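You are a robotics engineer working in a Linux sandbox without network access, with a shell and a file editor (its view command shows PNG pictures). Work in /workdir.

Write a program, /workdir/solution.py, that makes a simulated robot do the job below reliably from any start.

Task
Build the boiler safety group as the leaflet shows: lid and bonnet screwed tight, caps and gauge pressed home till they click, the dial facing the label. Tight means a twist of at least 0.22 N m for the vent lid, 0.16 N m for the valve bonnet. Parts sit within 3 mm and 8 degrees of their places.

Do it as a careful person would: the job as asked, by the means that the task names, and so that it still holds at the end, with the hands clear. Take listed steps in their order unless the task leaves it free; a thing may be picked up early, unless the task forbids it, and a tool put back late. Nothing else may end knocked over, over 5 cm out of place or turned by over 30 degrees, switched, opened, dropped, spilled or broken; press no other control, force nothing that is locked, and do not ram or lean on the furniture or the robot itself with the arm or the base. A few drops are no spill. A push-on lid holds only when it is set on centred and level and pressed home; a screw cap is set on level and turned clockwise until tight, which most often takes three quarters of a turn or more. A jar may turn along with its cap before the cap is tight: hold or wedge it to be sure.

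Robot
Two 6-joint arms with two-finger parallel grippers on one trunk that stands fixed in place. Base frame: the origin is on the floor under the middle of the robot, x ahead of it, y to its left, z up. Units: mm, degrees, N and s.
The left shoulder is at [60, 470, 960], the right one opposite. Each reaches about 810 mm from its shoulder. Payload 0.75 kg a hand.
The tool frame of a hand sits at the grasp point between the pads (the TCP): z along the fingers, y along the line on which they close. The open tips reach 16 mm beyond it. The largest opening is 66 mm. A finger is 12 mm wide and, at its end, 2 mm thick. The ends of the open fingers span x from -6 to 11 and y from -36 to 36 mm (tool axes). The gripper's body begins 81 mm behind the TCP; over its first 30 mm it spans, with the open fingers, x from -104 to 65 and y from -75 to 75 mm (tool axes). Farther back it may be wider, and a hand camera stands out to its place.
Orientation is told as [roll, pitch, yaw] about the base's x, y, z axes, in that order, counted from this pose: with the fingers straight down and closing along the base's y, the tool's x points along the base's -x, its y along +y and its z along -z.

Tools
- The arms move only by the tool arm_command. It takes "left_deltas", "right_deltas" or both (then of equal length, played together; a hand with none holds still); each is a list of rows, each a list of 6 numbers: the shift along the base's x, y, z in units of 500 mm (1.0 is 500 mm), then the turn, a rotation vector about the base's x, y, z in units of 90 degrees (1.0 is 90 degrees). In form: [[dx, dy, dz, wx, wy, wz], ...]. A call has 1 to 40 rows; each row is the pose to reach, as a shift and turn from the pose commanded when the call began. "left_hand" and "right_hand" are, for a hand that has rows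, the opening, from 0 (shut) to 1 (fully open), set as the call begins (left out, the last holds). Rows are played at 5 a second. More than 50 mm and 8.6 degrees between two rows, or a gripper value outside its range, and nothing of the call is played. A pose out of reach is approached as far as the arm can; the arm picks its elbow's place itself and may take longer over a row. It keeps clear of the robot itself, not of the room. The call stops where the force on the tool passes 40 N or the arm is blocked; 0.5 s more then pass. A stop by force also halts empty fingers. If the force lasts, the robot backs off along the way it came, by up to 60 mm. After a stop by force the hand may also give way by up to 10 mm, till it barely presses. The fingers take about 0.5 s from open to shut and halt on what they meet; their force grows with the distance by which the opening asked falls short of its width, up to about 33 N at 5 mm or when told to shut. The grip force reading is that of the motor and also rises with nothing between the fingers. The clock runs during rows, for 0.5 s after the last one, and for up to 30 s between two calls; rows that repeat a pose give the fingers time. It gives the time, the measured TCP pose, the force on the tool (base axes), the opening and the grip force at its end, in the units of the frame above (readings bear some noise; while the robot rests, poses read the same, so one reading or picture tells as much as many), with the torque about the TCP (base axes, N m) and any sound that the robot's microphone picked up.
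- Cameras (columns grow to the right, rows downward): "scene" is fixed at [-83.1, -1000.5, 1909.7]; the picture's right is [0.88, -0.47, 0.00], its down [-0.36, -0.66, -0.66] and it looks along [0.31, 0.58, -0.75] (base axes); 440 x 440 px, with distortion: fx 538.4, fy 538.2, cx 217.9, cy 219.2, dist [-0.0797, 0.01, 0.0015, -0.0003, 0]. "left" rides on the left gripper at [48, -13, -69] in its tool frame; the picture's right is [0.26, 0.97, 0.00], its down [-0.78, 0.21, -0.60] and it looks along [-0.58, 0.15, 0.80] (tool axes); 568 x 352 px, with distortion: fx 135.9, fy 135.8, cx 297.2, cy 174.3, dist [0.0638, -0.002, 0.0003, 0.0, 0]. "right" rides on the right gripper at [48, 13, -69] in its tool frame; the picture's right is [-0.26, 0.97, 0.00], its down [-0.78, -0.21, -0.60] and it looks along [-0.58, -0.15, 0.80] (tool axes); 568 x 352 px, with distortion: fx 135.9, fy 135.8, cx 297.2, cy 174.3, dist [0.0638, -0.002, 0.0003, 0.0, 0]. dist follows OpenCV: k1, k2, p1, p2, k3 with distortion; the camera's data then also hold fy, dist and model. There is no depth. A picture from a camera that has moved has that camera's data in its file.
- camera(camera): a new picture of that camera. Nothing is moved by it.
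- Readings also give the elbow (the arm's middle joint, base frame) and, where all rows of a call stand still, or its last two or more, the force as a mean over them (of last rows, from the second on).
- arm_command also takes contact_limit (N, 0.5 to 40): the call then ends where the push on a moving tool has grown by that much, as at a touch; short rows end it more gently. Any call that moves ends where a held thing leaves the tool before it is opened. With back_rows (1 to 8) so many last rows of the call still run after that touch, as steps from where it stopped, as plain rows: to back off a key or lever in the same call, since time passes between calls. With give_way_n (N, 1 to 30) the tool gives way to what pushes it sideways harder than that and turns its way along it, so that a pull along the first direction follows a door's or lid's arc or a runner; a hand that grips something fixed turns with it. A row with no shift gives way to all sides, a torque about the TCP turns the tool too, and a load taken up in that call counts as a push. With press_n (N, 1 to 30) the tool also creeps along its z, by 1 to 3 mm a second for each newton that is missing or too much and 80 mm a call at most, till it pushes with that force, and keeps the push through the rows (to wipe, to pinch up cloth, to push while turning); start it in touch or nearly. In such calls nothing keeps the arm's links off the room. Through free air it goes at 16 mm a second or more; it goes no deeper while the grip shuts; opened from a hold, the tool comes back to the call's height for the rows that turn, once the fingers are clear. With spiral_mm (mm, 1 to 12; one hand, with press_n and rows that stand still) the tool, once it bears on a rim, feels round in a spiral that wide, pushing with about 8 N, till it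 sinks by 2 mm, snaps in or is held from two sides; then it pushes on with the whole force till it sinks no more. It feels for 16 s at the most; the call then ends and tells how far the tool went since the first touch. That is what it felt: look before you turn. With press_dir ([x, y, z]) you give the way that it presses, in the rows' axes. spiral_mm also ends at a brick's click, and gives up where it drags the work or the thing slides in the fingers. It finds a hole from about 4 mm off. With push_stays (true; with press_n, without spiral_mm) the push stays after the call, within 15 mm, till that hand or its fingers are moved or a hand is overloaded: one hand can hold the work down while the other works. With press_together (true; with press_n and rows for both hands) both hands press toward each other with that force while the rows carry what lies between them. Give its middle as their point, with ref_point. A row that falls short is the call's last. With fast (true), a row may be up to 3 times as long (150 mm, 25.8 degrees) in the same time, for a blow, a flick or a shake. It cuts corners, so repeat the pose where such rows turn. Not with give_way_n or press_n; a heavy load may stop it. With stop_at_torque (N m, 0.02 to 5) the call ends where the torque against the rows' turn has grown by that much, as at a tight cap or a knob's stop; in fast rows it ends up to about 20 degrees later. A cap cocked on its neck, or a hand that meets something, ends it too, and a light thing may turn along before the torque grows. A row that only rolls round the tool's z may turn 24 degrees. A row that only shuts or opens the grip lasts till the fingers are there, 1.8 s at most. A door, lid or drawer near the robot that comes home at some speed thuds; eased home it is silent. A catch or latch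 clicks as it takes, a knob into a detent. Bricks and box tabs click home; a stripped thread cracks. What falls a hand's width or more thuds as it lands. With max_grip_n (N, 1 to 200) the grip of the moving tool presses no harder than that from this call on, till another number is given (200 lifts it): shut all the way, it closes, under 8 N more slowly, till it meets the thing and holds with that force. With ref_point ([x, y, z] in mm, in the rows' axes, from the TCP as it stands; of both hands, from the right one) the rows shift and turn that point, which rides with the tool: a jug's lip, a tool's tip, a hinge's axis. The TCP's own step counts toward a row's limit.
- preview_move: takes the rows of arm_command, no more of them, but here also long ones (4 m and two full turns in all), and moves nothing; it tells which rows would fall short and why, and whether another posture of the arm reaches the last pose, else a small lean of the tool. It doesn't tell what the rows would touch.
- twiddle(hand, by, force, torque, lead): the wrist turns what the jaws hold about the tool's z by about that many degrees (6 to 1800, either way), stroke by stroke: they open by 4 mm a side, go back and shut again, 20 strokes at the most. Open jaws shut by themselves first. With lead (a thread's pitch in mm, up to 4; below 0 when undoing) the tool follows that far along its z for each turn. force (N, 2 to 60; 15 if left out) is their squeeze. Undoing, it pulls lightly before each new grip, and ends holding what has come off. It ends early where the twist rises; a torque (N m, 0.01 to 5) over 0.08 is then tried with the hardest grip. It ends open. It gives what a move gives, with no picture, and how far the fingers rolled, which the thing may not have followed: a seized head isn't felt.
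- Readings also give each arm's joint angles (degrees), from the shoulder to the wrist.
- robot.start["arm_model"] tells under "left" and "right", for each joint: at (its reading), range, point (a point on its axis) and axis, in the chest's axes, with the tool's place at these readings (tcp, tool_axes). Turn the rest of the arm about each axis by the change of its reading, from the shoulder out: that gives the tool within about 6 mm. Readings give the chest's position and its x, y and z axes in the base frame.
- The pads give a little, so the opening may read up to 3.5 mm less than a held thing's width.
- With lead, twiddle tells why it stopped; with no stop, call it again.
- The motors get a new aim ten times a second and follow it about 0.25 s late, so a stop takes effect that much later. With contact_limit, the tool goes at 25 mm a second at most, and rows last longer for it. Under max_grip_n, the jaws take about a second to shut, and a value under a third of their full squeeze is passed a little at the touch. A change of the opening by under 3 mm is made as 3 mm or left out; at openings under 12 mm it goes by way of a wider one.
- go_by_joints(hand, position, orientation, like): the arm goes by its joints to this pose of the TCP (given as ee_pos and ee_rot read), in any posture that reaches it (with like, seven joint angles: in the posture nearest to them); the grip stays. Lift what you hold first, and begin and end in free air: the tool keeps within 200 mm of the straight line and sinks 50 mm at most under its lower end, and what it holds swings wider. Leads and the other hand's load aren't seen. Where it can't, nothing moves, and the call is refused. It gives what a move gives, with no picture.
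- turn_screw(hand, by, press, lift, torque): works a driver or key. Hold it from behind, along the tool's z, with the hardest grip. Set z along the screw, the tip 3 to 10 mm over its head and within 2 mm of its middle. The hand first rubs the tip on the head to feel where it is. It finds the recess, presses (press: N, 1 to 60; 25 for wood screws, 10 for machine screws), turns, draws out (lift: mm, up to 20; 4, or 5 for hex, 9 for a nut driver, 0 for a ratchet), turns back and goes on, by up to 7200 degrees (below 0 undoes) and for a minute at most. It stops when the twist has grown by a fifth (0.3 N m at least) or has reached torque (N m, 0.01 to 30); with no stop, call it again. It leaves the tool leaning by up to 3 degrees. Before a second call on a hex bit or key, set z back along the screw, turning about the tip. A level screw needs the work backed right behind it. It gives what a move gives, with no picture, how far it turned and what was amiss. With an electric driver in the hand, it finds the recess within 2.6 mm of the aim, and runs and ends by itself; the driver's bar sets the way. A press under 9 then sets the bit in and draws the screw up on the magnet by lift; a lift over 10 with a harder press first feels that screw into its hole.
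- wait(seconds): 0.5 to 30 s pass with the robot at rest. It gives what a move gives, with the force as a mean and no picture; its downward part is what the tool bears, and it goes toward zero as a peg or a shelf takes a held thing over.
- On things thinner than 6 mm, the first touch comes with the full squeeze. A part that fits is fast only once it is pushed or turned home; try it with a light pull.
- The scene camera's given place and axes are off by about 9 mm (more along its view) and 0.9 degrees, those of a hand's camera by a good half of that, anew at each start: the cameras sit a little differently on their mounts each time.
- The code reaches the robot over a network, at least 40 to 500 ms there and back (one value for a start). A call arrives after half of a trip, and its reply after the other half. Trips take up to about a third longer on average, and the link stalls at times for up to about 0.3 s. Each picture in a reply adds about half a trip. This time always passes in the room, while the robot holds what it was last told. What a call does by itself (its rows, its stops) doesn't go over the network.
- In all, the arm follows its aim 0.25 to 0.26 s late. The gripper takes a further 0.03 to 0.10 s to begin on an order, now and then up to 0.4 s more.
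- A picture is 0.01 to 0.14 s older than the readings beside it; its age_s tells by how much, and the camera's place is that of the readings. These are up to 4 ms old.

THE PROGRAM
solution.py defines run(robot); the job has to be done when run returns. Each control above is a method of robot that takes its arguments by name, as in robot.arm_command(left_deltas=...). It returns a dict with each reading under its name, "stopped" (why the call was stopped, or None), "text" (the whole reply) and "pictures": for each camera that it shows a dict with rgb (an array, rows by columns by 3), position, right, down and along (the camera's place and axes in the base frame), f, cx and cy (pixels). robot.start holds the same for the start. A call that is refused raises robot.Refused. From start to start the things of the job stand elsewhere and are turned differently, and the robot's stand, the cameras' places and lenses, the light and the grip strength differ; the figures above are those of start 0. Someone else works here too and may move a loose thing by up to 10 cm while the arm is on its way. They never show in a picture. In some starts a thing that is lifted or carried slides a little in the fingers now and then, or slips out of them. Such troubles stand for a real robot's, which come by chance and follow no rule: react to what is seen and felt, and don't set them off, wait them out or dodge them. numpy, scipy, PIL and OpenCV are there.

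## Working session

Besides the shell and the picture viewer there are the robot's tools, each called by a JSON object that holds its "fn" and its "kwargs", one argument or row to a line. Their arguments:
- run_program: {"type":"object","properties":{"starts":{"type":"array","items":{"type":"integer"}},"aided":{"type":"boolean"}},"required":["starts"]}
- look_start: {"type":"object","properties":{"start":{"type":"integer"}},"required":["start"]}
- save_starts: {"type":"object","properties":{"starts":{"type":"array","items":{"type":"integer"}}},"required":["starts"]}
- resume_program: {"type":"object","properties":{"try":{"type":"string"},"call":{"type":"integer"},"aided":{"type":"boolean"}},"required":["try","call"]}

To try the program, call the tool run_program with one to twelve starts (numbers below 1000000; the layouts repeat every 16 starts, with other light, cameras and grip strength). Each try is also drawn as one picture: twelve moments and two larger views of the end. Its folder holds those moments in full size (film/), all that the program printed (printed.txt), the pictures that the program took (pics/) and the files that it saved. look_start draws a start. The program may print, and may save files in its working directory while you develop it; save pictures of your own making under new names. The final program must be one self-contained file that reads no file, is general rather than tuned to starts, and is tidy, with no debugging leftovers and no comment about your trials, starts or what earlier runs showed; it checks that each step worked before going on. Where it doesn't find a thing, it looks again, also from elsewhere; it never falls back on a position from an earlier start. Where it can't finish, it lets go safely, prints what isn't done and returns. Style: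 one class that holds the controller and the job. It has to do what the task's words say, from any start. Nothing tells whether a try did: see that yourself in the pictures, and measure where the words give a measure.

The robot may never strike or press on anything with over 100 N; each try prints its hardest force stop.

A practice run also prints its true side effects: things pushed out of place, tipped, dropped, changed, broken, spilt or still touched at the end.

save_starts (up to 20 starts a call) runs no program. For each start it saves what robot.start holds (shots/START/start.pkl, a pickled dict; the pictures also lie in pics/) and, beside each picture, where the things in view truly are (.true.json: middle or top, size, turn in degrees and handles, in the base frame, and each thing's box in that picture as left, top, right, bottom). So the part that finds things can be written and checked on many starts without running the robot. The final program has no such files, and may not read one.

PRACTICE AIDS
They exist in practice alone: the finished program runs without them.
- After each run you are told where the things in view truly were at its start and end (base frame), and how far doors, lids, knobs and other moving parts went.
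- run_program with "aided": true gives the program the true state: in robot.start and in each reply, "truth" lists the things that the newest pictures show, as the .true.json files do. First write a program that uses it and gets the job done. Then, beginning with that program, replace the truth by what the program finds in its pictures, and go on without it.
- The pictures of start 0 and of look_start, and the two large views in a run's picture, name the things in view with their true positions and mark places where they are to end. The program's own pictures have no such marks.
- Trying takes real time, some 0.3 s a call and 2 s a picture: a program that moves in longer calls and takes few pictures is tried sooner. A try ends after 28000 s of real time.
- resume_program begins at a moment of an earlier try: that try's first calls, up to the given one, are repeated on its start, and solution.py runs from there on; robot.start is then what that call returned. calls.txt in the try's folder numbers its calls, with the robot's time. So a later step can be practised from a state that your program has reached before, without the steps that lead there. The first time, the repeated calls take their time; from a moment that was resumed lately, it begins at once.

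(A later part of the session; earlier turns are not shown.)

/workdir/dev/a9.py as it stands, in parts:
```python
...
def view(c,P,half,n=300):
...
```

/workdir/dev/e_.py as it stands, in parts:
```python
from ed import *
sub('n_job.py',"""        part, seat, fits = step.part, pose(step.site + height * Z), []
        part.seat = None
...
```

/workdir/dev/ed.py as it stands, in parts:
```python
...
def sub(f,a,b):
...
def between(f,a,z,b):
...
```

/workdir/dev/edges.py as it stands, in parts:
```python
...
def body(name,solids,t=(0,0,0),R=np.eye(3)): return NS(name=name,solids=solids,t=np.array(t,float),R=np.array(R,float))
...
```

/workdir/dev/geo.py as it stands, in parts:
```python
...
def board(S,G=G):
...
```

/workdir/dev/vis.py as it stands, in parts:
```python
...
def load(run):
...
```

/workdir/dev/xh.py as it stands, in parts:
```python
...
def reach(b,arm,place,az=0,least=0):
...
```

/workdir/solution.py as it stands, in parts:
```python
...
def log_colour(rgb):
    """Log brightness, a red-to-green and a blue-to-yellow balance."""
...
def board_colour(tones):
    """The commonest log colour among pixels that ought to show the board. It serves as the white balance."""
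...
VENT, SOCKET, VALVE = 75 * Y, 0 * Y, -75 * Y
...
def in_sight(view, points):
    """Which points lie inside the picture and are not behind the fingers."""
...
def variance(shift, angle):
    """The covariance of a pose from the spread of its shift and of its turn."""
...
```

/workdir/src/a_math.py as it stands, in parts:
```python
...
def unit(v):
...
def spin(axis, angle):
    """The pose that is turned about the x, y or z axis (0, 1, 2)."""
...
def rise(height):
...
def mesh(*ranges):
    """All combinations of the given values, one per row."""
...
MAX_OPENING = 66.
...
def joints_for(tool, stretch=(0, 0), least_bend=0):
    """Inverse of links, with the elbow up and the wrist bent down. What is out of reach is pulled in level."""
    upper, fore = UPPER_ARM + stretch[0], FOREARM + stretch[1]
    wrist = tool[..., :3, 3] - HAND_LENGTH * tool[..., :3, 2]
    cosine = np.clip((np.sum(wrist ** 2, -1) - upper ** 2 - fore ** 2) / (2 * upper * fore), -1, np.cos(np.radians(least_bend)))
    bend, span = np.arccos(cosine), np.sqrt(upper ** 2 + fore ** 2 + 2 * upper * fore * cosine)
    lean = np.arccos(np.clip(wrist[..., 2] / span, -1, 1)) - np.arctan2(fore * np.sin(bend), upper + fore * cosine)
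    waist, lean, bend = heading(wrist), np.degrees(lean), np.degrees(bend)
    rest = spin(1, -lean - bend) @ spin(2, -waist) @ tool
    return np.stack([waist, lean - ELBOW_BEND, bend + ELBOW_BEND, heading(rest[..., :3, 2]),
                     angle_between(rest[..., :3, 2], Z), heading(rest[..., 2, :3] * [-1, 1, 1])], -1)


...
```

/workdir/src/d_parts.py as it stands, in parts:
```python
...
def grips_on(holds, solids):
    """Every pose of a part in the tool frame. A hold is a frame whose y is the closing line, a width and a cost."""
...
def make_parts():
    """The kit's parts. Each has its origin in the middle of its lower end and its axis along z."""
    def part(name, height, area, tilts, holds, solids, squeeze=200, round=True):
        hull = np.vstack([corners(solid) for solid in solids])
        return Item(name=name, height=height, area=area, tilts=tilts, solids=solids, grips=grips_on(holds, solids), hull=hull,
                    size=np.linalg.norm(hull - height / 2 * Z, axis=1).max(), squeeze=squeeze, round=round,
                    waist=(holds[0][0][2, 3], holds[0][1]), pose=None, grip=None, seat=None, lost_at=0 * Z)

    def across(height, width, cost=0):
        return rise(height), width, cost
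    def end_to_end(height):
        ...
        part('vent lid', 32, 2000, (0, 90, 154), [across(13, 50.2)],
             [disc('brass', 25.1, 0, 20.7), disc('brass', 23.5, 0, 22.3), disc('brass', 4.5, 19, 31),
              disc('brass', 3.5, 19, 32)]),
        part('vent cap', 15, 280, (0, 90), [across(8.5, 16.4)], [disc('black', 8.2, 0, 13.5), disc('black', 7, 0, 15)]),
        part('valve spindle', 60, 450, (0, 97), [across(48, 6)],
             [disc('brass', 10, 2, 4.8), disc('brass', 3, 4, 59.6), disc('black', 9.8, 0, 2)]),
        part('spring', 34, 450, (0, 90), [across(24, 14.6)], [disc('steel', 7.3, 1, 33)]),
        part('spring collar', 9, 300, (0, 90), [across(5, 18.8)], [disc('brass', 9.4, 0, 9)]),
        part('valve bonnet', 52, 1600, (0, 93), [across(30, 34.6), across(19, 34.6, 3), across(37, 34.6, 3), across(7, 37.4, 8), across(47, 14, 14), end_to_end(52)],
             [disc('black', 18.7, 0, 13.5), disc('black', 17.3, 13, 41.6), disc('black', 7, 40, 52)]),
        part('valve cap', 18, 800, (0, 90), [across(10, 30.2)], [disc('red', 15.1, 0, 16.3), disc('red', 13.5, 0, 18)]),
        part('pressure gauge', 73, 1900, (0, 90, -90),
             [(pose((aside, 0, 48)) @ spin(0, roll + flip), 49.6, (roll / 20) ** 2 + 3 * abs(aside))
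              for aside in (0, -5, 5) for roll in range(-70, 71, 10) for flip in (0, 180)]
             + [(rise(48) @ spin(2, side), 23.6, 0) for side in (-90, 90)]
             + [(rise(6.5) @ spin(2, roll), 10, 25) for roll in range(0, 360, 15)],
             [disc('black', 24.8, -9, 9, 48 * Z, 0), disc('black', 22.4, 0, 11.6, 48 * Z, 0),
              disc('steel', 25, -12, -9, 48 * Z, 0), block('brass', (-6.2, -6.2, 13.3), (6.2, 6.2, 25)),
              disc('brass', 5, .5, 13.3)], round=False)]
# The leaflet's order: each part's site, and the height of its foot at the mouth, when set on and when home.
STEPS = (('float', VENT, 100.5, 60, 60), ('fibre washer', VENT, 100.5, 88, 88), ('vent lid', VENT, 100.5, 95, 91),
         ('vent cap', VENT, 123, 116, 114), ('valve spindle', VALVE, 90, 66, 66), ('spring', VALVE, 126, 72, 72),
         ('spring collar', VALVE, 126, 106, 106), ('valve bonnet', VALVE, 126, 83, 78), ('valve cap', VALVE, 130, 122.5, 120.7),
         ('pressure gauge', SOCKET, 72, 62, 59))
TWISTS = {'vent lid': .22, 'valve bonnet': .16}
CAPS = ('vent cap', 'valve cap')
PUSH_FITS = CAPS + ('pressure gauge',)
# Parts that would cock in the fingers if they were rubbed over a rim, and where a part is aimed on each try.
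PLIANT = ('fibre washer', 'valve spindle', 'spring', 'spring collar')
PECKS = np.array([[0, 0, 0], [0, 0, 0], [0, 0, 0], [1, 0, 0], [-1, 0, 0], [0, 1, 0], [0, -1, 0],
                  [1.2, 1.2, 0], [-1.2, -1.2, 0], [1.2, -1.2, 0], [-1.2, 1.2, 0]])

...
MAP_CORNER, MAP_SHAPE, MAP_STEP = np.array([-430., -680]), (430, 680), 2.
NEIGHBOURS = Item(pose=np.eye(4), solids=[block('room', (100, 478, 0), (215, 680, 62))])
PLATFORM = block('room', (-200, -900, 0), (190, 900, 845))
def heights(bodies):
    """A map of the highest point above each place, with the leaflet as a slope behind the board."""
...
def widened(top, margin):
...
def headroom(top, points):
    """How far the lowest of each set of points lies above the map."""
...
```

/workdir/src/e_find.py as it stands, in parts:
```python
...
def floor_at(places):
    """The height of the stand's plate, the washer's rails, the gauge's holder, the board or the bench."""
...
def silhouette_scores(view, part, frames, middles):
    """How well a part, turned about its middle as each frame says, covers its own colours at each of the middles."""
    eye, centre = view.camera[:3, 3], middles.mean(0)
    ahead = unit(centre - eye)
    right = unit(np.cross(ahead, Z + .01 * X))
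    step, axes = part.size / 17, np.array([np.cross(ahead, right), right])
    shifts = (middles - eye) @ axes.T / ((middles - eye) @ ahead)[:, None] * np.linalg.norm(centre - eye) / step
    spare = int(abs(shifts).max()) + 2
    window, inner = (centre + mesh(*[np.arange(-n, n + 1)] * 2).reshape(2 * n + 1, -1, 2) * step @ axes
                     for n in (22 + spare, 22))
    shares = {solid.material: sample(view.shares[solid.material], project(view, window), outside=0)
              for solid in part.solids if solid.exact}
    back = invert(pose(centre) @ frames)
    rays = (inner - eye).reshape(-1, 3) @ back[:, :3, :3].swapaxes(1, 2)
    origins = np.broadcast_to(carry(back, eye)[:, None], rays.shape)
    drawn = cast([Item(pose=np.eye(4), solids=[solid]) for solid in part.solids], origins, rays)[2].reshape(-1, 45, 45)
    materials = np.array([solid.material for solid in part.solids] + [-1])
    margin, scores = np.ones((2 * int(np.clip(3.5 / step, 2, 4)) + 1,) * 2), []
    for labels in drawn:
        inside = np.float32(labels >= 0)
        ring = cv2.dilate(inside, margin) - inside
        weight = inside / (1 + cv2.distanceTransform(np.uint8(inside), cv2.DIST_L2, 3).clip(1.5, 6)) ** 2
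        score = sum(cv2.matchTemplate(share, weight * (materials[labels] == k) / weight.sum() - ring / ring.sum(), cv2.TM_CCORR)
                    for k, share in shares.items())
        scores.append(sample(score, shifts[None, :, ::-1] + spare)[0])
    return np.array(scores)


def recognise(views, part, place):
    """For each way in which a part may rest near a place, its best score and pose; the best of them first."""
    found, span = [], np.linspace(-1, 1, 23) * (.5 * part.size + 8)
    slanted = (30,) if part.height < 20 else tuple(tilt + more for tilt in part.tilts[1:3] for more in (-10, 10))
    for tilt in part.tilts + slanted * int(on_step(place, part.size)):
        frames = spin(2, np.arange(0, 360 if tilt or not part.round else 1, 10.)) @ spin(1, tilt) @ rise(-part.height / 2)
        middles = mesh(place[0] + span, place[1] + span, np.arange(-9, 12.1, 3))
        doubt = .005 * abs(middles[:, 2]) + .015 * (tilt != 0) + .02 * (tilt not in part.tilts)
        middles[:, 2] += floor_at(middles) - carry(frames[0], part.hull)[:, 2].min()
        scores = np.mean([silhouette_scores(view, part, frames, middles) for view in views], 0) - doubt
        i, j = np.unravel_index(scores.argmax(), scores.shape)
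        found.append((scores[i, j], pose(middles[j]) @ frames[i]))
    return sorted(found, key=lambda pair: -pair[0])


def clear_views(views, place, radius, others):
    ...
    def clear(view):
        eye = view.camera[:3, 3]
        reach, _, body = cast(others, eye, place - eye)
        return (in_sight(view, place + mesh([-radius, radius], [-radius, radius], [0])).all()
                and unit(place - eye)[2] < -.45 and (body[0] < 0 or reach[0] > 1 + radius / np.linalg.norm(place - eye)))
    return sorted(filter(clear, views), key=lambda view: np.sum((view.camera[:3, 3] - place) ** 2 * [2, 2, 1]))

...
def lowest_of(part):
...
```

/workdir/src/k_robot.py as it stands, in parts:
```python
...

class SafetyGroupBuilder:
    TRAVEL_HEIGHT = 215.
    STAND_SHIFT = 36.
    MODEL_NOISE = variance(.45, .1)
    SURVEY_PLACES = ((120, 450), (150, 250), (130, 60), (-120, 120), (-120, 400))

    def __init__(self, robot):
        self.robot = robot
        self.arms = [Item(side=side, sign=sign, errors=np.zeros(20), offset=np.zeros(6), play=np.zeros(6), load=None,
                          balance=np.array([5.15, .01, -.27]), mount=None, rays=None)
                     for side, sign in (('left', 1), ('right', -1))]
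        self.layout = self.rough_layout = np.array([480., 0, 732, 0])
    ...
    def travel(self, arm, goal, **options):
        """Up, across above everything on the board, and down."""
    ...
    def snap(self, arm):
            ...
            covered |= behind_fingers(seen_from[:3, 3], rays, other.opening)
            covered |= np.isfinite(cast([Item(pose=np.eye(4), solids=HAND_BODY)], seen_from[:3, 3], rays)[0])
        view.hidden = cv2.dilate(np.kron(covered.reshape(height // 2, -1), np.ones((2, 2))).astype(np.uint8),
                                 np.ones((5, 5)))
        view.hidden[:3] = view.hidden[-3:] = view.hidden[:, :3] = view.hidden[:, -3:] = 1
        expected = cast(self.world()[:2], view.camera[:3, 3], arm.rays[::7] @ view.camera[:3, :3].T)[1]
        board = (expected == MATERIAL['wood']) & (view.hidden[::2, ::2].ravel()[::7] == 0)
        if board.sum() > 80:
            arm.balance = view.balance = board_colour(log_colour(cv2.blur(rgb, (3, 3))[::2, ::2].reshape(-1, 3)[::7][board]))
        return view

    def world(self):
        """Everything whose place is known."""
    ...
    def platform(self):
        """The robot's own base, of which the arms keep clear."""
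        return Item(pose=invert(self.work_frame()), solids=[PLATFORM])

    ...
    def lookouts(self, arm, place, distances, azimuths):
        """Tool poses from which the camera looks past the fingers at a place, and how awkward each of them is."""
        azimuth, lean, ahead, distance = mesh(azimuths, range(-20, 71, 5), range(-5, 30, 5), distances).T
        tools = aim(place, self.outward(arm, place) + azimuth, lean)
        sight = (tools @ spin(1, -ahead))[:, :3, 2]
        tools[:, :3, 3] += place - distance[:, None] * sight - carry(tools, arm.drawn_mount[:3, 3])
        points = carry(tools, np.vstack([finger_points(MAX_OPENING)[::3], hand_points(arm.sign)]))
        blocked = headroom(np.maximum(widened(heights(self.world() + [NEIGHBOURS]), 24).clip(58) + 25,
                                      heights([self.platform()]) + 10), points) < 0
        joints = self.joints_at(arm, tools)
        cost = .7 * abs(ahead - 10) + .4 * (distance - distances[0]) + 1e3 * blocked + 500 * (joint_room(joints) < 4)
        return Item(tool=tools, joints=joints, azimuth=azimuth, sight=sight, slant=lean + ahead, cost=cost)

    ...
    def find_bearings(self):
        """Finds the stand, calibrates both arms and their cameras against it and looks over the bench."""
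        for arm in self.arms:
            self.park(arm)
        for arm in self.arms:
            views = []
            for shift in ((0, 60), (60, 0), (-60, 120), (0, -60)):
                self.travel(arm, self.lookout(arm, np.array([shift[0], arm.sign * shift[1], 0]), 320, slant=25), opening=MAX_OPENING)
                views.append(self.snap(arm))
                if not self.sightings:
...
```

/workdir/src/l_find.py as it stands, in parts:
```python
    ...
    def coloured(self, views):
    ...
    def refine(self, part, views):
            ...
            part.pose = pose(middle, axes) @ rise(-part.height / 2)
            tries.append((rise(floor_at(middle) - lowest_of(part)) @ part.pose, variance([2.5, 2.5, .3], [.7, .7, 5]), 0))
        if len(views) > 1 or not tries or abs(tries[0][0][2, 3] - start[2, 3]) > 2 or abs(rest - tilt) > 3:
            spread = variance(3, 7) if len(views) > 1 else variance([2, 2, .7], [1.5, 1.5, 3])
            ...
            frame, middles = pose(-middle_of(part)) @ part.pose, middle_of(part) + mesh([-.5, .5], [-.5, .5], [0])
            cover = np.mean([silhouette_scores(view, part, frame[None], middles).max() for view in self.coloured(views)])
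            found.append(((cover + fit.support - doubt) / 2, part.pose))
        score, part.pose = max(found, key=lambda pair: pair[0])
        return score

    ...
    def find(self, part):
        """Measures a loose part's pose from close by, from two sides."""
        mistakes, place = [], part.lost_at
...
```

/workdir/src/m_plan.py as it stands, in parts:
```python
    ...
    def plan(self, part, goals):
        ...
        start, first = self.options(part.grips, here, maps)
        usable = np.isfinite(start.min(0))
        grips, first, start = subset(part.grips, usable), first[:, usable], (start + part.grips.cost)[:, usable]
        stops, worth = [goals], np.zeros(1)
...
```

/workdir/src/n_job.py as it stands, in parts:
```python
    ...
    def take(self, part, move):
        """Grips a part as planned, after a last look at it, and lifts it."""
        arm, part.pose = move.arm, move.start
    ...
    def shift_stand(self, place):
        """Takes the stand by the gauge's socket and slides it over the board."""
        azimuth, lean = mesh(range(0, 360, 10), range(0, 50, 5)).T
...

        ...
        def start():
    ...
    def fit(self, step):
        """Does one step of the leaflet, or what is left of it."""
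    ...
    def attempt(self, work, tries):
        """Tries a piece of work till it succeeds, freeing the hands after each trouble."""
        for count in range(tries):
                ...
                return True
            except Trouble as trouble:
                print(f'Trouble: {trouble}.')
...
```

```bash
cd /workdir/dev; cat > e1.py <<'EOF'
from ed import *
sub('a_math.py',"""    cosine = np.clip((np.sum(wrist ** 2, -1) - upper ** 2 - fore ** 2) / (2 * upper * fore), -1, np.cos(np.radians(least_bend)))
""","""    cosine = (np.sum(wrist ** 2, -1) - upper ** 2 - fore ** 2) / (2 * upper * fore)
    cosine = np.clip(cosine, -1, np.cos(np.radians(least_bend)))
""")
sub('d_parts.py',"""        return Item(name=name, height=height, area=area, tilts=tilts, solids=solids, grips=grips_on(holds, solids), hull=hull,
                    size=np.linalg.norm(hull - height / 2 * Z, axis=1).max(), squeeze=squeeze, round=round,
                    waist=(holds[0][0][2, 3], holds[0][1]), pose=None, grip=None, seat=None, lost_at=0 * Z)
""","""        return Item(name=name, height=height, area=area, tilts=tilts, solids=solids, hull=hull, round=round,
                    size=np.linalg.norm(hull - height / 2 * Z, axis=1).max(), squeeze=squeeze,
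                    grips=grips_on(holds, solids), waist=(holds[0][0][2, 3], holds[0][1]),
                    pose=None, grip=None, seat=None, lost_at=0 * Z)
""")
sub('d_parts.py','''"""The kit's parts. Each has its origin in the middle of its lower end and its axis along z."""''','''"""The kit's parts. Each has its origin in the middle of its lower end and its axis along z. Its area is that of
    its main colour from above, and its tilts are those at which it comes to rest."""''')
sub('d_parts.py',"(0, 93), [across(30, 34.6), across(19, 34.6, 3), across(37, 34.6, 3), across(7, 37.4, 8), across(47, 14, 14), end_to_end(52)],",
 "(0, 93),\n             [across(30, 34.6), across(19, 34.6, 3), across(37, 34.6, 3), across(7, 37.4, 8), across(47, 14, 14),\n              end_to_end(52)],")
between('d_parts.py',"STEPS = (","TWISTS =","""STEPS = (('float', VENT, 100.5, 60, 60),
         ('fibre washer', VENT, 100.5, 88, 88),
         ('vent lid', VENT, 100.5, 95, 91),
         ('vent cap', VENT, 123, 116, 114),
         ('valve spindle', VALVE, 90, 66, 66),
         ('spring', VALVE, 126, 72, 72),
         ('spring collar', VALVE, 126, 106, 106),
         ('valve bonnet', VALVE, 126, 83, 78),
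         ('valve cap', VALVE, 130, 122.5, 120.7),
         ('pressure gauge', SOCKET, 72, 62, 59))
""")
sub('d_parts.py',"NEIGHBOURS = Item(","# What the hands keep clear of: the things beside the board and, in the base frame, the robot's own platform.\nNEIGHBOURS = Item(")
sub('e_find.py',"""        score = sum(cv2.matchTemplate(share, weight * (materials[labels] == k) / weight.sum() - ring / ring.sum(), cv2.TM_CCORR)
""","""        weight, ring = weight / weight.sum(), ring / ring.sum()
        score = sum(cv2.matchTemplate(share, weight * (materials[labels] == k) - ring, cv2.TM_CCORR)
""")
sub('e_find.py',"""        frames = spin(2, np.arange(0, 360 if tilt or not part.round else 1, 10.)) @ spin(1, tilt) @ rise(-part.height / 2)
""","""        yaws = np.arange(0, 360 if tilt or not part.round else 1, 10.)
        frames = spin(2, yaws) @ spin(1, tilt) @ rise(-part.height / 2)
""")
sub('e_find.py',"""        return (in_sight(view, place + mesh([-radius, radius], [-radius, radius], [0])).all()
                and unit(place - eye)[2] < -.45 and (body[0] < 0 or reach[0] > 1 + radius / np.linalg.norm(place - eye)))
""","""        free = body[0] < 0 or reach[0] > 1 + radius / np.linalg.norm(place - eye)
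        return (free and unit(place - eye)[2] < -.45
                and in_sight(view, place + mesh([-radius, radius], [-radius, radius], [0])).all())
""")
sub('k_robot.py',"""            arm.balance = view.balance = board_colour(log_colour(cv2.blur(rgb, (3, 3))[::2, ::2].reshape(-1, 3)[::7][board]))
""","""            colours = cv2.blur(rgb, (3, 3))[::2, ::2].reshape(-1, 3)[::7]
            arm.balance = view.balance = board_colour(log_colour(colours[board]))
""")
sub('k_robot.py',"""            for shift in ((0, 60), (60, 0), (-60, 120), (0, -60)):
                self.travel(arm, self.lookout(arm, np.array([shift[0], arm.sign * shift[1], 0]), 320, slant=25), opening=MAX_OPENING)
""","""            for x, y in ((0, 60), (60, 0), (-60, 120), (0, -60)):
                lookout = self.lookout(arm, np.array([x, arm.sign * y, 0]), 320, slant=25)
                self.travel(arm, lookout, opening=MAX_OPENING)
""")
sub('k_robot.py',"""        blocked = headroom(np.maximum(widened(heights(self.world() + [NEIGHBOURS]), 24).clip(58) + 25,
                                      heights([self.platform()]) + 10), points) < 0
""","""        top = widened(heights(self.world() + [NEIGHBOURS]), 24).clip(58)
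        blocked = (headroom(top, points) < 25) | (headroom(heights([self.platform()]), points) < 10)
""")
sub('k_robot.py','''        """The robot's own base, of which the arms keep clear."""\n''','')
sub('l_find.py',"""            tries.append((rise(floor_at(middle) - lowest_of(part)) @ part.pose, variance([2.5, 2.5, .3], [.7, .7, 5]), 0))
""","""            level = rise(floor_at(middle) - lowest_of(part)) @ part.pose
            tries.append((level, variance([2.5, 2.5, .3], [.7, .7, 5]), 0))
""")
sub('l_find.py',"""            cover = np.mean([silhouette_scores(view, part, frame[None], middles).max() for view in self.coloured(views)])
            found.append(((cover + fit.support - doubt) / 2, part.pose))
""","""            covers = [silhouette_scores(view, part, frame[None], middles).max() for view in self.coloured(views)]
            found.append(((np.mean(covers) + fit.support - doubt) / 2, part.pose))
""")
sub('l_find.py','''"""Measures a loose part's pose from close by, from two sides."""''','''"""Measures a loose part's pose from close by: from two sides, or from three where the floor is uneven."""''')
sub('m_plan.py',"""        usable = np.isfinite(start.min(0))
""","""        usable = np.isfinite(start.min(0))
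""")
sub('n_job.py','''"""Takes the stand by the gauge's socket and slides it over the board."""''','''"""Takes the stand by the gauge's socket and slides it over the board. The arm yields, so it aims beyond."""''')
sub('n_job.py','''"""Grips a part as planned, after a last look at it, and lifts it."""''','''"""Grips a part as planned, after a last look at it, and lifts it. For a part that lies flat, the fingertips
        go down onto the board."""''')
sub('n_job.py',"            except Trouble as trouble:","            except (Trouble, ValueError) as trouble:")
sub('n_job.py','''"""Tries a piece of work till it succeeds, freeing the hands after each trouble."""''','''"""Tries a piece of work till it succeeds, freeing the hands after each trouble or failed computation."""''')
sub('k_robot.py',"class SafetyGroupBuilder:\n",'''class SafetyGroupBuilder:
    """Calibrates the arms by sight, then finds, fetches, fits and checks each part in the leaflet's order."""

''')
EOF
python e1.py; python mk.py; awk 'length>120 {print FNR": "$0}' ../solution.py; grep -n "note(\|truth\|open(" ../solution.py; python t.py 3 | cut -c1-200; sed -n '/def fit(self/,$p' ../solution.py | head -30
```

```text
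3 stand [423.  70.] float:5 washer:11 nt lid:2 (l 0 145) nt cap:7 pindle:0 spring:7 collar:8 bonnet:18 (r 15 145) ve cap:3  gauge:65*w50/9s 
    def fit(self, step):
        """Does one step of the leaflet, or what is left of it."""
        name, height = step.part.name, step.rest if step.twist else step.home
        placed = step.clicked if step.pushed else step.reached
        if not (placed and self.is_seated(step, self.inspect(step), height)):
            if not self.is_seated(step, self.set_on(step), height):
                raise Trouble(f'the {name} does not sit right')
        if step.twist:
            self.screw(step)
            if not self.is_seated(step, self.inspect(step), step.home):
                raise Trouble(f'the {name} is not screwed down')
        step.done = True

    def put_away(self, arm):
        """Leaves the held part on a free patch of the board."""
        part = arm.load
        held = spin(2, np.arange(0, 360, 20.)) @ pose(axes=(self.tool(arm) @ part.grip)[:3, :3])
        proper = np.concatenate([self.equivalents(part, frame) for frame in self.stopovers(part) if frame[2, 3] < 40])
        poses = np.concatenate([proper] + [self.resting(part, place, held) for place in self.free_patches(part)])
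        maps, widths = self.obstacles(part), np.full(len(poses), part.width)
        for drop in range(0, 40, 4):
            cost = self.rate(arm, rise(drop) @ poses @ invert(part.grip), widths, maps)
            cost[len(proper):] += 100
            if np.isfinite(cost.min()):
                break
        self.set_down(arm, rise(drop) @ poses[-1 - cost[::-1].argmin()])
        next(step for step in self.steps if step.part is part).reached = False

    def free_hands(self):
        """Empties both hands after a trouble and takes them clear of the work."""
```

{"fn": "run_program", "kwargs": {
  "starts": [200,201,202,203,204,205,206,207]
}}

```text
start 200: the program ran to its end; ended at 1287 s after 567 calls; force stops 0; side effects: none; picture: runs/044_start200/film.png
truly, at the start (base frame, mm): float middle [470.0, 536.0, 737.0], turned 2.0 degrees; fibre washer middle [433.0, 410.0, 741.0], turned -90.0 degrees; valve spindle middle [342.0, -6.0, 750.0], turned 66.0 degrees; spring middle [459.0, -100.0, 749.0], turned 149.0 degrees; spring collar middle [525.0, -25.0, 736.0], turned 82.0 degrees; vent lid middle [573.0, 451.0, 748.0], turned -153.0 degrees; vent cap middle [366.0, 299.0, 739.0], turned 10.0 degrees; valve bonnet middle [687.0, -211.0, 738.0], turned 15.0 degrees; valve cap middle [378.0, -223.0, 741.0], turned -14.0 degrees; pressure gauge middle [584.0, 285.0, 768.0], turned 165.0 degrees; safety group stand middle [473.0, 120.0, 782.0], turned -90.0 degrees; safety group kit board middle [503.0, 120.0, 735.0], turned -90.0 degrees
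truly, at the end (base frame, mm): fibre washer middle [471.0, 196.0, 821.0], turned 114.0 degrees; vent lid middle [472.0, 196.0, 839.0], turned 17.0 degrees; vent cap middle [472.0, 196.0, 853.0], turned 110.0 degrees; valve bonnet middle [472.0, 46.0, 836.0], turned 165.0 degrees; valve cap middle [472.0, 46.0, 862.0], turned 126.0 degrees; pressure gauge middle [472.0, 121.0, 828.0], turned -90.0 degrees; blue thermometer middle [598.0, 624.0, 743.0], turned -90.0 degrees; safety group stand middle [472.0, 121.0, 782.0], turned -90.0 degrees
Trouble: the fibre washer does not sit right.
The safety group is built.

start 201: the program ran to its end; ended at 1389 s after 672 calls; force stops 0; side effects: none; picture: runs/044_start201/film.png
truly, at the start (base frame, mm): float middle [483.0, 223.0, 756.0], turned 17.0 degrees; fibre washer middle [383.0, 360.0, 741.0], turned -90.0 degrees; valve spindle middle [420.0, -116.0, 762.0], turned 45.0 degrees; spring middle [343.0, -254.0, 749.0], turned 1.0 degrees; spring collar middle [360.0, -161.0, 736.0], turned -87.0 degrees; vent lid middle [548.0, 431.0, 748.0], turned 59.0 degrees; vent cap middle [333.0, 181.0, 739.0], turned -108.0 degrees; valve bonnet middle [535.0, -125.0, 750.0], turned -172.0 degrees; valve cap middle [430.0, -266.0, 741.0], turned 38.0 degrees; pressure gauge middle [623.0, 309.0, 738.0], turned -2.0 degrees; safety group stand middle [423.0, 70.0, 782.0], turned -90.0 degrees; safety group kit board middle [453.0, 70.0, 735.0], turned -90.0 degrees; leaflet middle [730.0, 33.0, 853.0], turned -89.0 degrees
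truly, at the end (base frame, mm): fibre washer middle [423.0, 144.0, 821.0], turned 84.0 degrees; vent lid middle [423.0, 144.0, 839.0], turned -67.0 degrees; valve bonnet middle [423.0, -6.0, 836.0], turned 3.0 degrees; valve cap middle [423.0, -6.0, 862.0], turned -163.0 degrees; pressure gauge middle [424.0, 69.0, 828.0], turned -88.0 degrees; blue thermometer middle [548.0, 574.0, 743.0], turned -90.0 degrees; air vent middle [610.0, 574.0, 762.0], turned -90.0 degrees; red thermometer middle [548.0, 646.0, 743.0], turned -90.0 degrees; square parts block middle [579.0, 610.0, 733.0], turned -90.0 degrees; air vent middle [610.0, 646.0, 762.0], turned -90.0 degrees
Trouble: the fibre washer slipped out of the fingers.
Trouble: the spring collar is no longer where it was.
Trouble: the spring collar slipped out of the fingers.
Trouble: the pressure gauge slipped out of the fingers.
The safety group is built.

start 202: the program ran to its end; ended at 1314 s after 657 calls; force stops 0; side effects: none; picture: runs/044_start202/film.png
truly, at the start (base frame, mm): float middle [548.0, 402.0, 756.0], turned 89.0 degrees; fibre washer middle [483.0, 410.0, 741.0], turned -90.0 degrees; valve spindle middle [437.0, 126.0, 762.0], turned 69.0 degrees; spring middle [539.0, -139.0, 749.0], turned 121.0 degrees; spring collar middle [543.0, -275.0, 725.0], turned -88.0 degrees; vent lid middle [664.0, 245.0, 748.0], turned -169.0 degrees; vent cap middle [404.0, 398.0, 739.0], turned 65.0 degrees; valve bonnet middle [692.0, 102.0, 749.0], turned 179.0 degrees; valve cap middle [527.0, -49.0, 741.0], turned 99.0 degrees; pressure gauge middle [690.0, 179.0, 744.0], turned 68.0 degrees; safety group stand middle [523.0, 120.0, 782.0], turned -90.0 degrees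; safety group kit board middle [553.0, 120.0, 735.0], turned -90.0 degrees
truly, at the end (base frame, mm): vent lid middle [524.0, 195.0, 839.0], turned -171.0 degrees; valve bonnet middle [523.0, 45.0, 836.0], turned -176.0 degrees; valve cap middle [523.0, 45.0, 862.0], turned 69.0 degrees; pressure gauge middle [524.0, 120.0, 828.0], turned -87.0 degrees; safety group stand middle [524.0, 120.0, 782.0], turned -90.0 degrees
Trouble: the fibre washer does not sit right.
Trouble: the fibre washer does not sit right.
Trouble: the fibre washer has slid in the fingers.
The safety group is built.

start 203: the program ran to its end; ended at 1227 s after 669 calls; force stops 0; side effects: none; picture: runs/044_start203/film.png
truly, at the start (base frame, mm): float middle [473.0, 259.0, 756.0], turned 105.0 degrees; fibre washer middle [533.0, 310.0, 741.0], turned -90.0 degrees; valve spindle middle [458.0, -281.0, 762.0], turned 94.0 degrees; spring middle [644.0, -341.0, 749.0], turned 52.0 degrees; spring collar middle [488.0, -79.0, 736.0], turned 59.0 degrees; vent lid middle [691.0, 344.0, 748.0], turned -55.0 degrees; vent cap middle [619.0, 303.0, 739.0], turned 126.0 degrees; valve bonnet middle [705.0, -204.0, 750.0], turned -11.0 degrees; valve cap middle [434.0, -153.0, 729.0], turned -60.0 degrees; pressure gauge middle [719.0, 210.0, 768.0], turned 59.0 degrees; safety group stand middle [573.0, 20.0, 782.0], turned -90.0 degrees; safety group kit board middle [603.0, 20.0, 735.0], turned -90.0 degrees
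truly, at the end (base frame, mm): vent lid middle [574.0, 94.0, 839.0], turned -94.0 degrees; vent cap middle [574.0, 94.0, 853.0], turned 64.0 degrees; valve bonnet middle [573.0, -56.0, 836.0], turned -42.0 degrees; valve cap middle [573.0, -56.0, 862.0], turned 160.0 degrees; pressure gauge middle [574.0, 19.0, 828.0], turned -86.0 degrees
Trouble: the fibre washer does not sit right.
Trouble: the fibre washer does not sit right.
The safety group is built.

start 204: the program ran to its end; ended at 1349 s after 658 calls; force stops 0; side effects: none; picture: runs/044_start204/film.png
truly, at the start (base frame, mm): float middle [423.0, 174.0, 744.0], turned -105.0 degrees; fibre washer middle [533.0, 310.0, 741.0], turned -90.0 degrees; valve spindle middle [465.0, -45.0, 762.0], turned 125.0 degrees; spring middle [596.0, -360.0, 737.0], turned -120.0 degrees; spring collar middle [439.0, 38.0, 725.0], turned 90.0 degrees; vent lid middle [672.0, 288.0, 748.0], turned 96.0 degrees; vent cap middle [462.0, 262.0, 739.0], turned 104.0 degrees; valve bonnet middle [734.0, -231.0, 750.0], turned 48.0 degrees; valve cap middle [537.0, -302.0, 741.0], turned 136.0 degrees; pressure gauge middle [687.0, 157.0, 744.0], turned 26.0 degrees; safety group stand middle [573.0, 20.0, 782.0], turned -90.0 degrees; safety group kit board middle [603.0, 20.0, 735.0], turned -90.0 degrees
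truly, at the end (base frame, mm): vent lid middle [574.0, 94.0, 839.0], turned 77.0 degrees; valve bonnet middle [573.0, -56.0, 836.0], turned -83.0 degrees; valve cap middle [573.0, -56.0, 862.0], turned 94.0 degrees; pressure gauge middle [573.0, 19.0, 828.0], turned -90.0 degrees
Trouble: the vent lid slipped out of the fingers.
The safety group is built.

start 205: the program ran to its end; ended at 1474 s after 728 calls; force stops 1, the hardest at 40 N; side effects: none; picture: runs/044_start205/film.png
truly, at the start (base frame, mm): float middle [361.0, 121.0, 736.0], turned -89.0 degrees; fibre washer middle [483.0, 360.0, 741.0], turned -90.0 degrees; valve spindle middle [428.0, -220.0, 762.0], turned 153.0 degrees; spring middle [442.0, -289.0, 749.0], turned -1.0 degrees; spring collar middle [410.0, 9.0, 736.0], turned -140.0 degrees; vent lid middle [670.0, 114.0, 748.0], turned -29.0 degrees; vent cap middle [498.0, 225.0, 739.0], turned 101.0 degrees; valve bonnet middle [671.0, -198.0, 750.0], turned 110.0 degrees; valve cap middle [419.0, -121.0, 741.0], turned -64.0 degrees; pressure gauge middle [610.0, 16.0, 747.0], turned 93.0 degrees; safety group stand middle [523.0, 70.0, 782.0], turned -90.0 degrees; safety group kit board middle [553.0, 70.0, 735.0], turned -90.0 degrees
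truly, at the end (base frame, mm): vent lid middle [501.0, 155.0, 839.0], turned 169.0 degrees; valve bonnet middle [490.0, 5.0, 836.0], turned 168.0 degrees; valve cap middle [490.0, 5.0, 862.0], turned -129.0 degrees; pressure gauge middle [496.0, 80.0, 828.0], turned -92.0 degrees; blue thermometer middle [648.0, 574.0, 743.0], turned -90.0 degrees
Trouble: the left arm was stopped on its way.
Trouble: the left arm was stopped on its way.
Trouble: the fingers missed the valve spindle.
Trouble: the fingers missed the valve spindle.
The safety group is built.

start 206: the program ran to its end; ended at 1542 s after 721 calls; force stops 0; side effects: none; picture: runs/044_start206/film.png
truly, at the start (base frame, mm): float middle [514.0, 491.0, 736.0], turned -3.0 degrees; fibre washer middle [433.0, 360.0, 741.0], turned -90.0 degrees; valve spindle middle [358.0, 93.0, 762.0], turned 119.0 degrees; spring middle [389.0, -109.0, 749.0], turned -13.0 degrees; spring collar middle [431.0, -243.0, 736.0], turned -112.0 degrees; vent lid middle [601.0, 401.0, 748.0], turned -120.0 degrees; vent cap middle [379.0, 484.0, 728.0], turned 171.0 degrees; valve bonnet middle [612.0, -12.0, 750.0], turned 83.0 degrees; valve cap middle [342.0, -225.0, 736.0], turned 18.0 degrees; pressure gauge middle [573.0, 222.0, 744.0], turned 85.0 degrees; safety group stand middle [473.0, 70.0, 782.0], turned -90.0 degrees; safety group kit board middle [503.0, 70.0, 735.0], turned -90.0 degrees
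truly, at the end (base frame, mm): fibre washer middle [473.0, 143.0, 821.0], turned -83.0 degrees; vent lid middle [473.0, 144.0, 839.0], turned 148.0 degrees; valve bonnet middle [472.0, -6.0, 836.0], turned 177.0 degrees; valve cap middle [472.0, -6.0, 862.0], turned -148.0 degrees; pressure gauge middle [473.0, 69.0, 828.0], turned -87.0 degrees; blue thermometer middle [598.0, 574.0, 743.0], turned -90.0 degrees; red thermometer middle [598.0, 646.0, 743.0], turned -90.0 degrees; air vent middle [660.0, 574.0, 762.0], turned -90.0 degrees; square parts block middle [629.0, 610.0, 733.0], turned -90.0 degrees
Trouble: the fibre washer does not sit right.
Trouble: the fibre washer does not sit right.
The safety group is built.

start 207: the program ran to its end; ended at 1369 s after 669 calls; force stops 0; side effects: none; picture: runs/044_start207/film.png
truly, at the start (base frame, mm): float middle [416.0, 173.0, 756.0], turned 89.0 degrees; fibre washer middle [483.0, 260.0, 741.0], turned -90.0 degrees; valve spindle middle [346.0, -97.0, 722.0], turned -37.0 degrees; spring middle [569.0, -381.0, 749.0], turned -31.0 degrees; spring collar middle [522.0, -208.0, 736.0], turned -59.0 degrees; vent lid middle [653.0, 231.0, 748.0], turned -147.0 degrees; vent cap middle [535.0, 245.0, 739.0], turned 140.0 degrees; valve bonnet middle [654.0, -190.0, 750.0], turned 152.0 degrees; valve cap middle [531.0, -279.0, 741.0], turned -14.0 degrees; pressure gauge middle [669.0, 132.0, 744.0], turned -28.0 degrees; safety group stand middle [523.0, -30.0, 782.0], turned -90.0 degrees; safety group kit board middle [553.0, -30.0, 735.0], turned -90.0 degrees
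truly, at the end (base frame, mm): fibre washer middle [524.0, 45.0, 821.0], turned 107.0 degrees; vent lid middle [524.0, 45.0, 839.0], turned -156.0 degrees; vent cap middle [524.0, 45.0, 853.0], turned 67.0 degrees; valve bonnet middle [523.0, -105.0, 836.0], turned -161.0 degrees; valve cap middle [523.0, -105.0, 862.0], turned -39.0 degrees; pressure gauge middle [524.0, -30.0, 828.0], turned -89.0 degrees; blue thermometer middle [648.0, 474.0, 743.0], turned -90.0 degrees
Trouble: the pressure gauge slipped out of the fingers.
Trouble: the fingers missed the pressure gauge.
Trouble: the fingers missed the pressure gauge.
The safety group is built.
```

```bash
cd /workdir/runs; ls 044_start205 044_start205/film; ls 044_start205/pics | wc -l; ls 044_start205/pics | sed -n '1,12p' | tr '\n' ' '; cat 044_start205/printed.txt | head; grep -v "arm_command$\|camera$" 044_start205/calls.txt | head -20; cat 044_start205/pics/$(ls 044_start205/pics | sed -n '20p' | sed 's/png/json/') | head -c 600
```

```text
044_start205:
calls.txt
film
film.png
pics
printed.txt
solution.py

044_start205/film:
00_0s.png
01_38s.png
02_117s.png
03_167s.png
04_238s.png
05_333s.png
06_517s.png
07_714s.png
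08_892s.png
09_1047s.png
10_1302s.png
11_1474s.png
364
000_left.json 000_left.png 000_right.json 000_right.png 000_scene.json 000_scene.png 005_left.json 005_left.png 008_left.json 008_left.png 010_left.json 010_left.png Trouble: the left arm was stopped on its way.
Trouble: the left arm was stopped on its way.
Trouble: the fingers missed the valve spindle.
Trouble: the fingers missed the valve spindle.
The safety group is built.
{"position": [554.0, 179.1, 968.6], "right": [0.2134, 0.9696, -0.1194], "down": [0.5523, -0.019, 0.8334], "along": [0.8059, -0.2437, -0.5396], "f": 135.9, "cx": 297.2, "cy": 174.3, "fy": 135.8, "dist": [0.0638, -0.002, 0.0003, 0.0, 0], "model": "radial", "age_s": 0.034}
```

View /workdir/runs/044_start205/film.png

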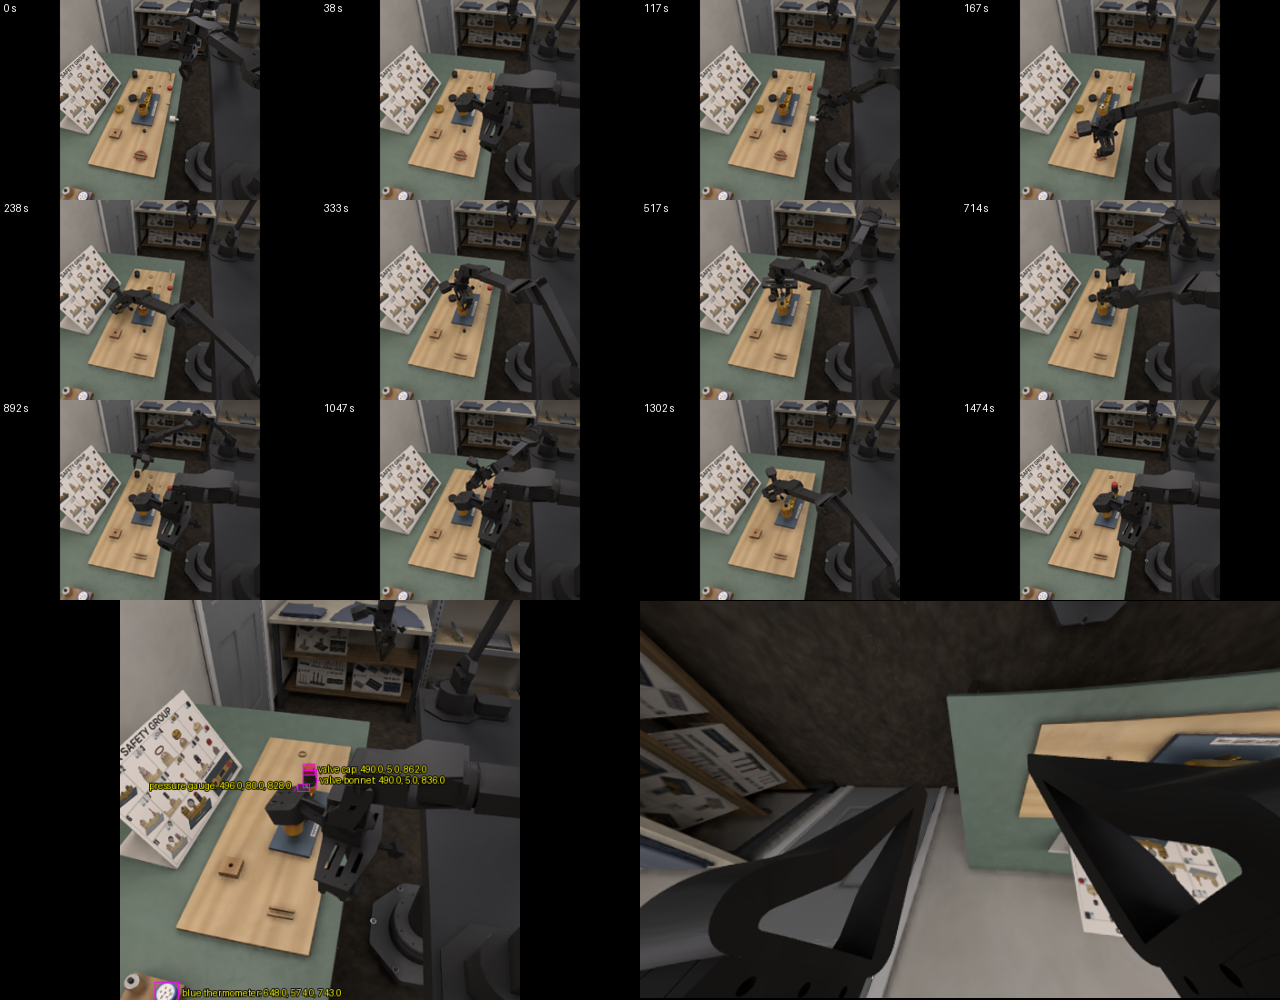

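```bash
cd /workdir/runs; cat > ../dev/seq.py <<'EOF'
import sys,glob,json,os
d='/workdir/runs/'+sys.argv[1]; a,b=map(int,sys.argv[2:4]); T={int(l.split()[0]):l.split()[1] for l in open(d+'/calls.txt')}
out=[]
for f in sorted(glob.glob(d+'/pics/*.json')):
    n=int(os.path.basename(f)[:3])
    if a<=n<=b:
        j=json.load(open(f)); out.append(f"{n}{os.path.basename(f)[4]}@{float(T.get(n,0)):.0f} "+','.join('%.0f'%v for v in j['position']))
print(' | '.join(out))
EOF
python ../dev/seq.py 044_start205 40 420
```

```text
42r@102 559,-234,950 | 44r@106 528,-98,933 | 47r@117 363,-108,984 | 49r@120 344,-350,989 | 54l@127 357,175,871 | 56l@133 298,122,879 | 59l@138 367,102,926 | 62l@140 254,97,806 | 74l@163 541,170,981 | 75r@163 360,98,924 | 77l@167 540,166,966 | 79r@171 360,98,923 | 89l@191 540,170,962 | 90r@193 360,98,921 | 94l@201 443,406,875 | 97l@204 425,327,880 | 99l@207 351,447,852 | 102l@211 527,389,855 | 116l@235 486,186,934 | 117r@237 354,22,921 | 119l@240 487,187,918 | 120r@242 354,22,920 | 129l@255 486,185,944 | 130r@257 355,22,919 | 133l@264 610,181,865 | 136l@268 583,120,873 | 138l@273 590,138,829 | 155l@302 538,428,801 | 162l@315 546,401,887 | 164l@317 527,325,883 | 166l@326 560,302,855 | 175l@351 480,182,941 | 176r@352 379,-8,922 | 179l@361 479,183,926 | 180r@367 379,-8,922 | 187l@385 476,179,953 | 188r@386 379,-9,920 | 192l@401 486,96,943 | 257l@532 492,251,943 | 259l@543 405,128,946 | 261l@547 472,278,876 | 263l@549 422,204,913 | 265l@552 520,279,846 | 275l@572 495,196,953 | 276r@579 339,54,942 | 278l@583 495,200,939 | 279r@587 339,54,942 | 289l@603 494,199,962 | 290r@606 339,54,941 | 293l@610 405,61,897 | 295l@614 347,19,900 | 297l@619 380,30,907 | 300r@626 400,-69,865 | 312l@651 405,66,898 | 314l@658 346,17,900 | 316l@662 391,24,908 | 320r@668 422,-58,870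 | 333l@686 406,65,898 | 336l@690 348,18,900 | 338l@692 380,35,906 | 340l@696 368,55,975 | 342l@696 370,110,971 | 345r@701 375,-129,974 | 348l@703 475,115,966 | 352r@708 374,-213,901 | 354r@712 408,-285,901 | 356r@712 446,-214,914 | 358r@715 393,-165,863 | 368r@732 465,-48,939 | 369l@733 430,188,914 | 372r@740 465,-48,921 | 373l@740 429,188,913 | 378r@754 465,-46,922 | 379l@756 429,188,912 | 386r@767 464,-49,915 | 387l@768 428,188,911 | 392r@776 465,-50,915 | 393l@778 428,188,911 | 400r@791 463,-50,916 | 401l@795 428,188,910 | 411r@811 462,-52,921 | 412l@814 428,188,909 | 415r@824 389,-277,888 | 417r@828 412,-347,886 | 419r@830 446,-292,902
```

```bash
cd /workdir/runs; sed -n '136,158p' 044_start205/calls.txt | awk '{printf "%s@%s ",$1,$2}'; cat > ../dev/pm.py <<'EOF'
import sys,glob,cv2,numpy as np
ims=[]
for a in sys.argv[1:]:
    run,ns=a.split(':')
    for n in ns.split(','):
        for f in sorted(glob.glob(f'/workdir/runs/{run}/pics/{int(n):03d}_*.png')):
            im=cv2.rotate(cv2.imread(f),cv2.ROTATE_180)[:352,:568].copy(); cv2.putText(im,run[-3:]+' '+f.split('/')[-1][:-4],(4,16),0,.55,(0,255,255),2); ims.append(im)
n=3; ims+=[ims[0]*0]*(-len(ims)%n); cv2.imwrite('/workdir/v/a.png',np.vstack([np.hstack(ims[i:i+n]) for i in range(0,len(ims),n)]))
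EOF
python ../dev/pm.py 044_start205:133,136,138,155,162,293,295,300,320
```

```text
136@267.9 137@273.1 138@273.4 139@276.2 140@277.4 141@278.5 142@280.6 143@282.4 144@286.3 145@290.4 146@290.8 147@291.2 148@293.3 149@293.5 150@293.9 151@295.4 152@296.5 153@298.7 154@300.2 155@301.7 156@303.9 157@304.1 158@304.5 
```

View /workdir/v/a.png

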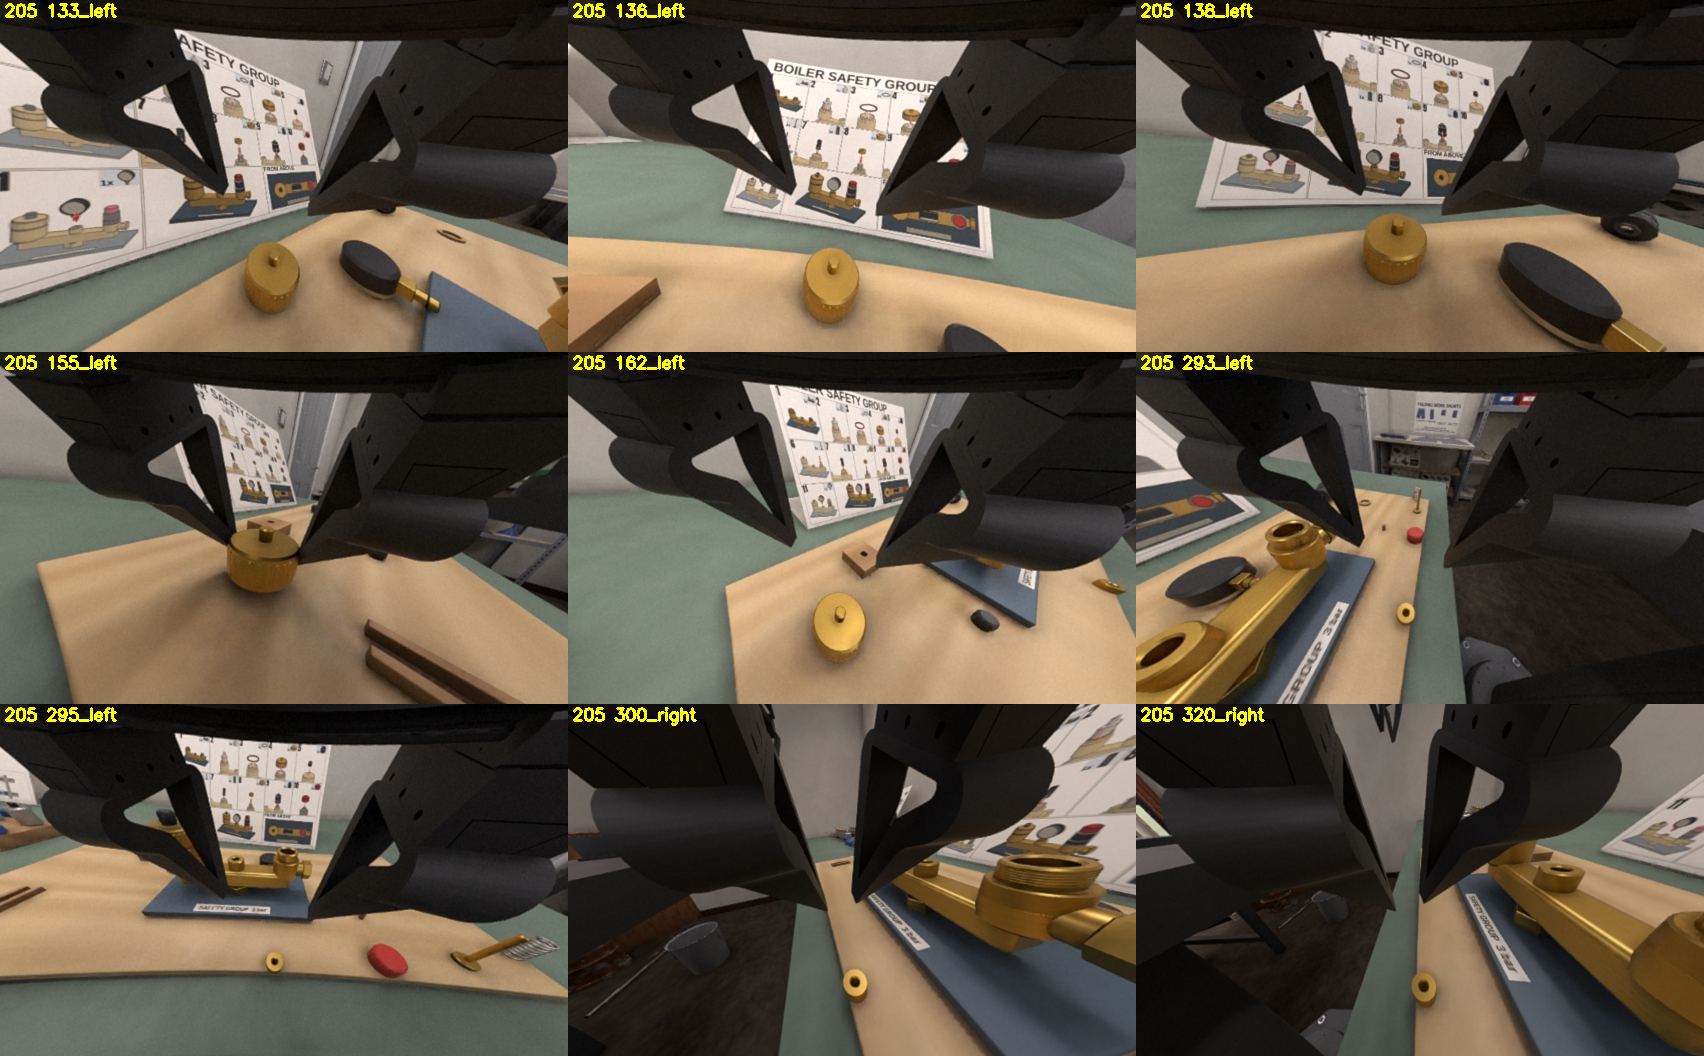

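```bash
cd /workdir; cp solution.py solution_044.py; cat > solution.py <<'EOF'
def run(robot):
    r=robot.start
    print('\n'.join(l for l in r['text'].split('\n') if not l.startswith(('right','chest'))))
    print([(t['name'],t['centre']) for t in r.get('truth',[]) if t['name'] in('vent lid','safety group stand')])
    robot.camera(camera='scene'); robot.camera(camera='left')
EOF
```

```text
(no output)
```

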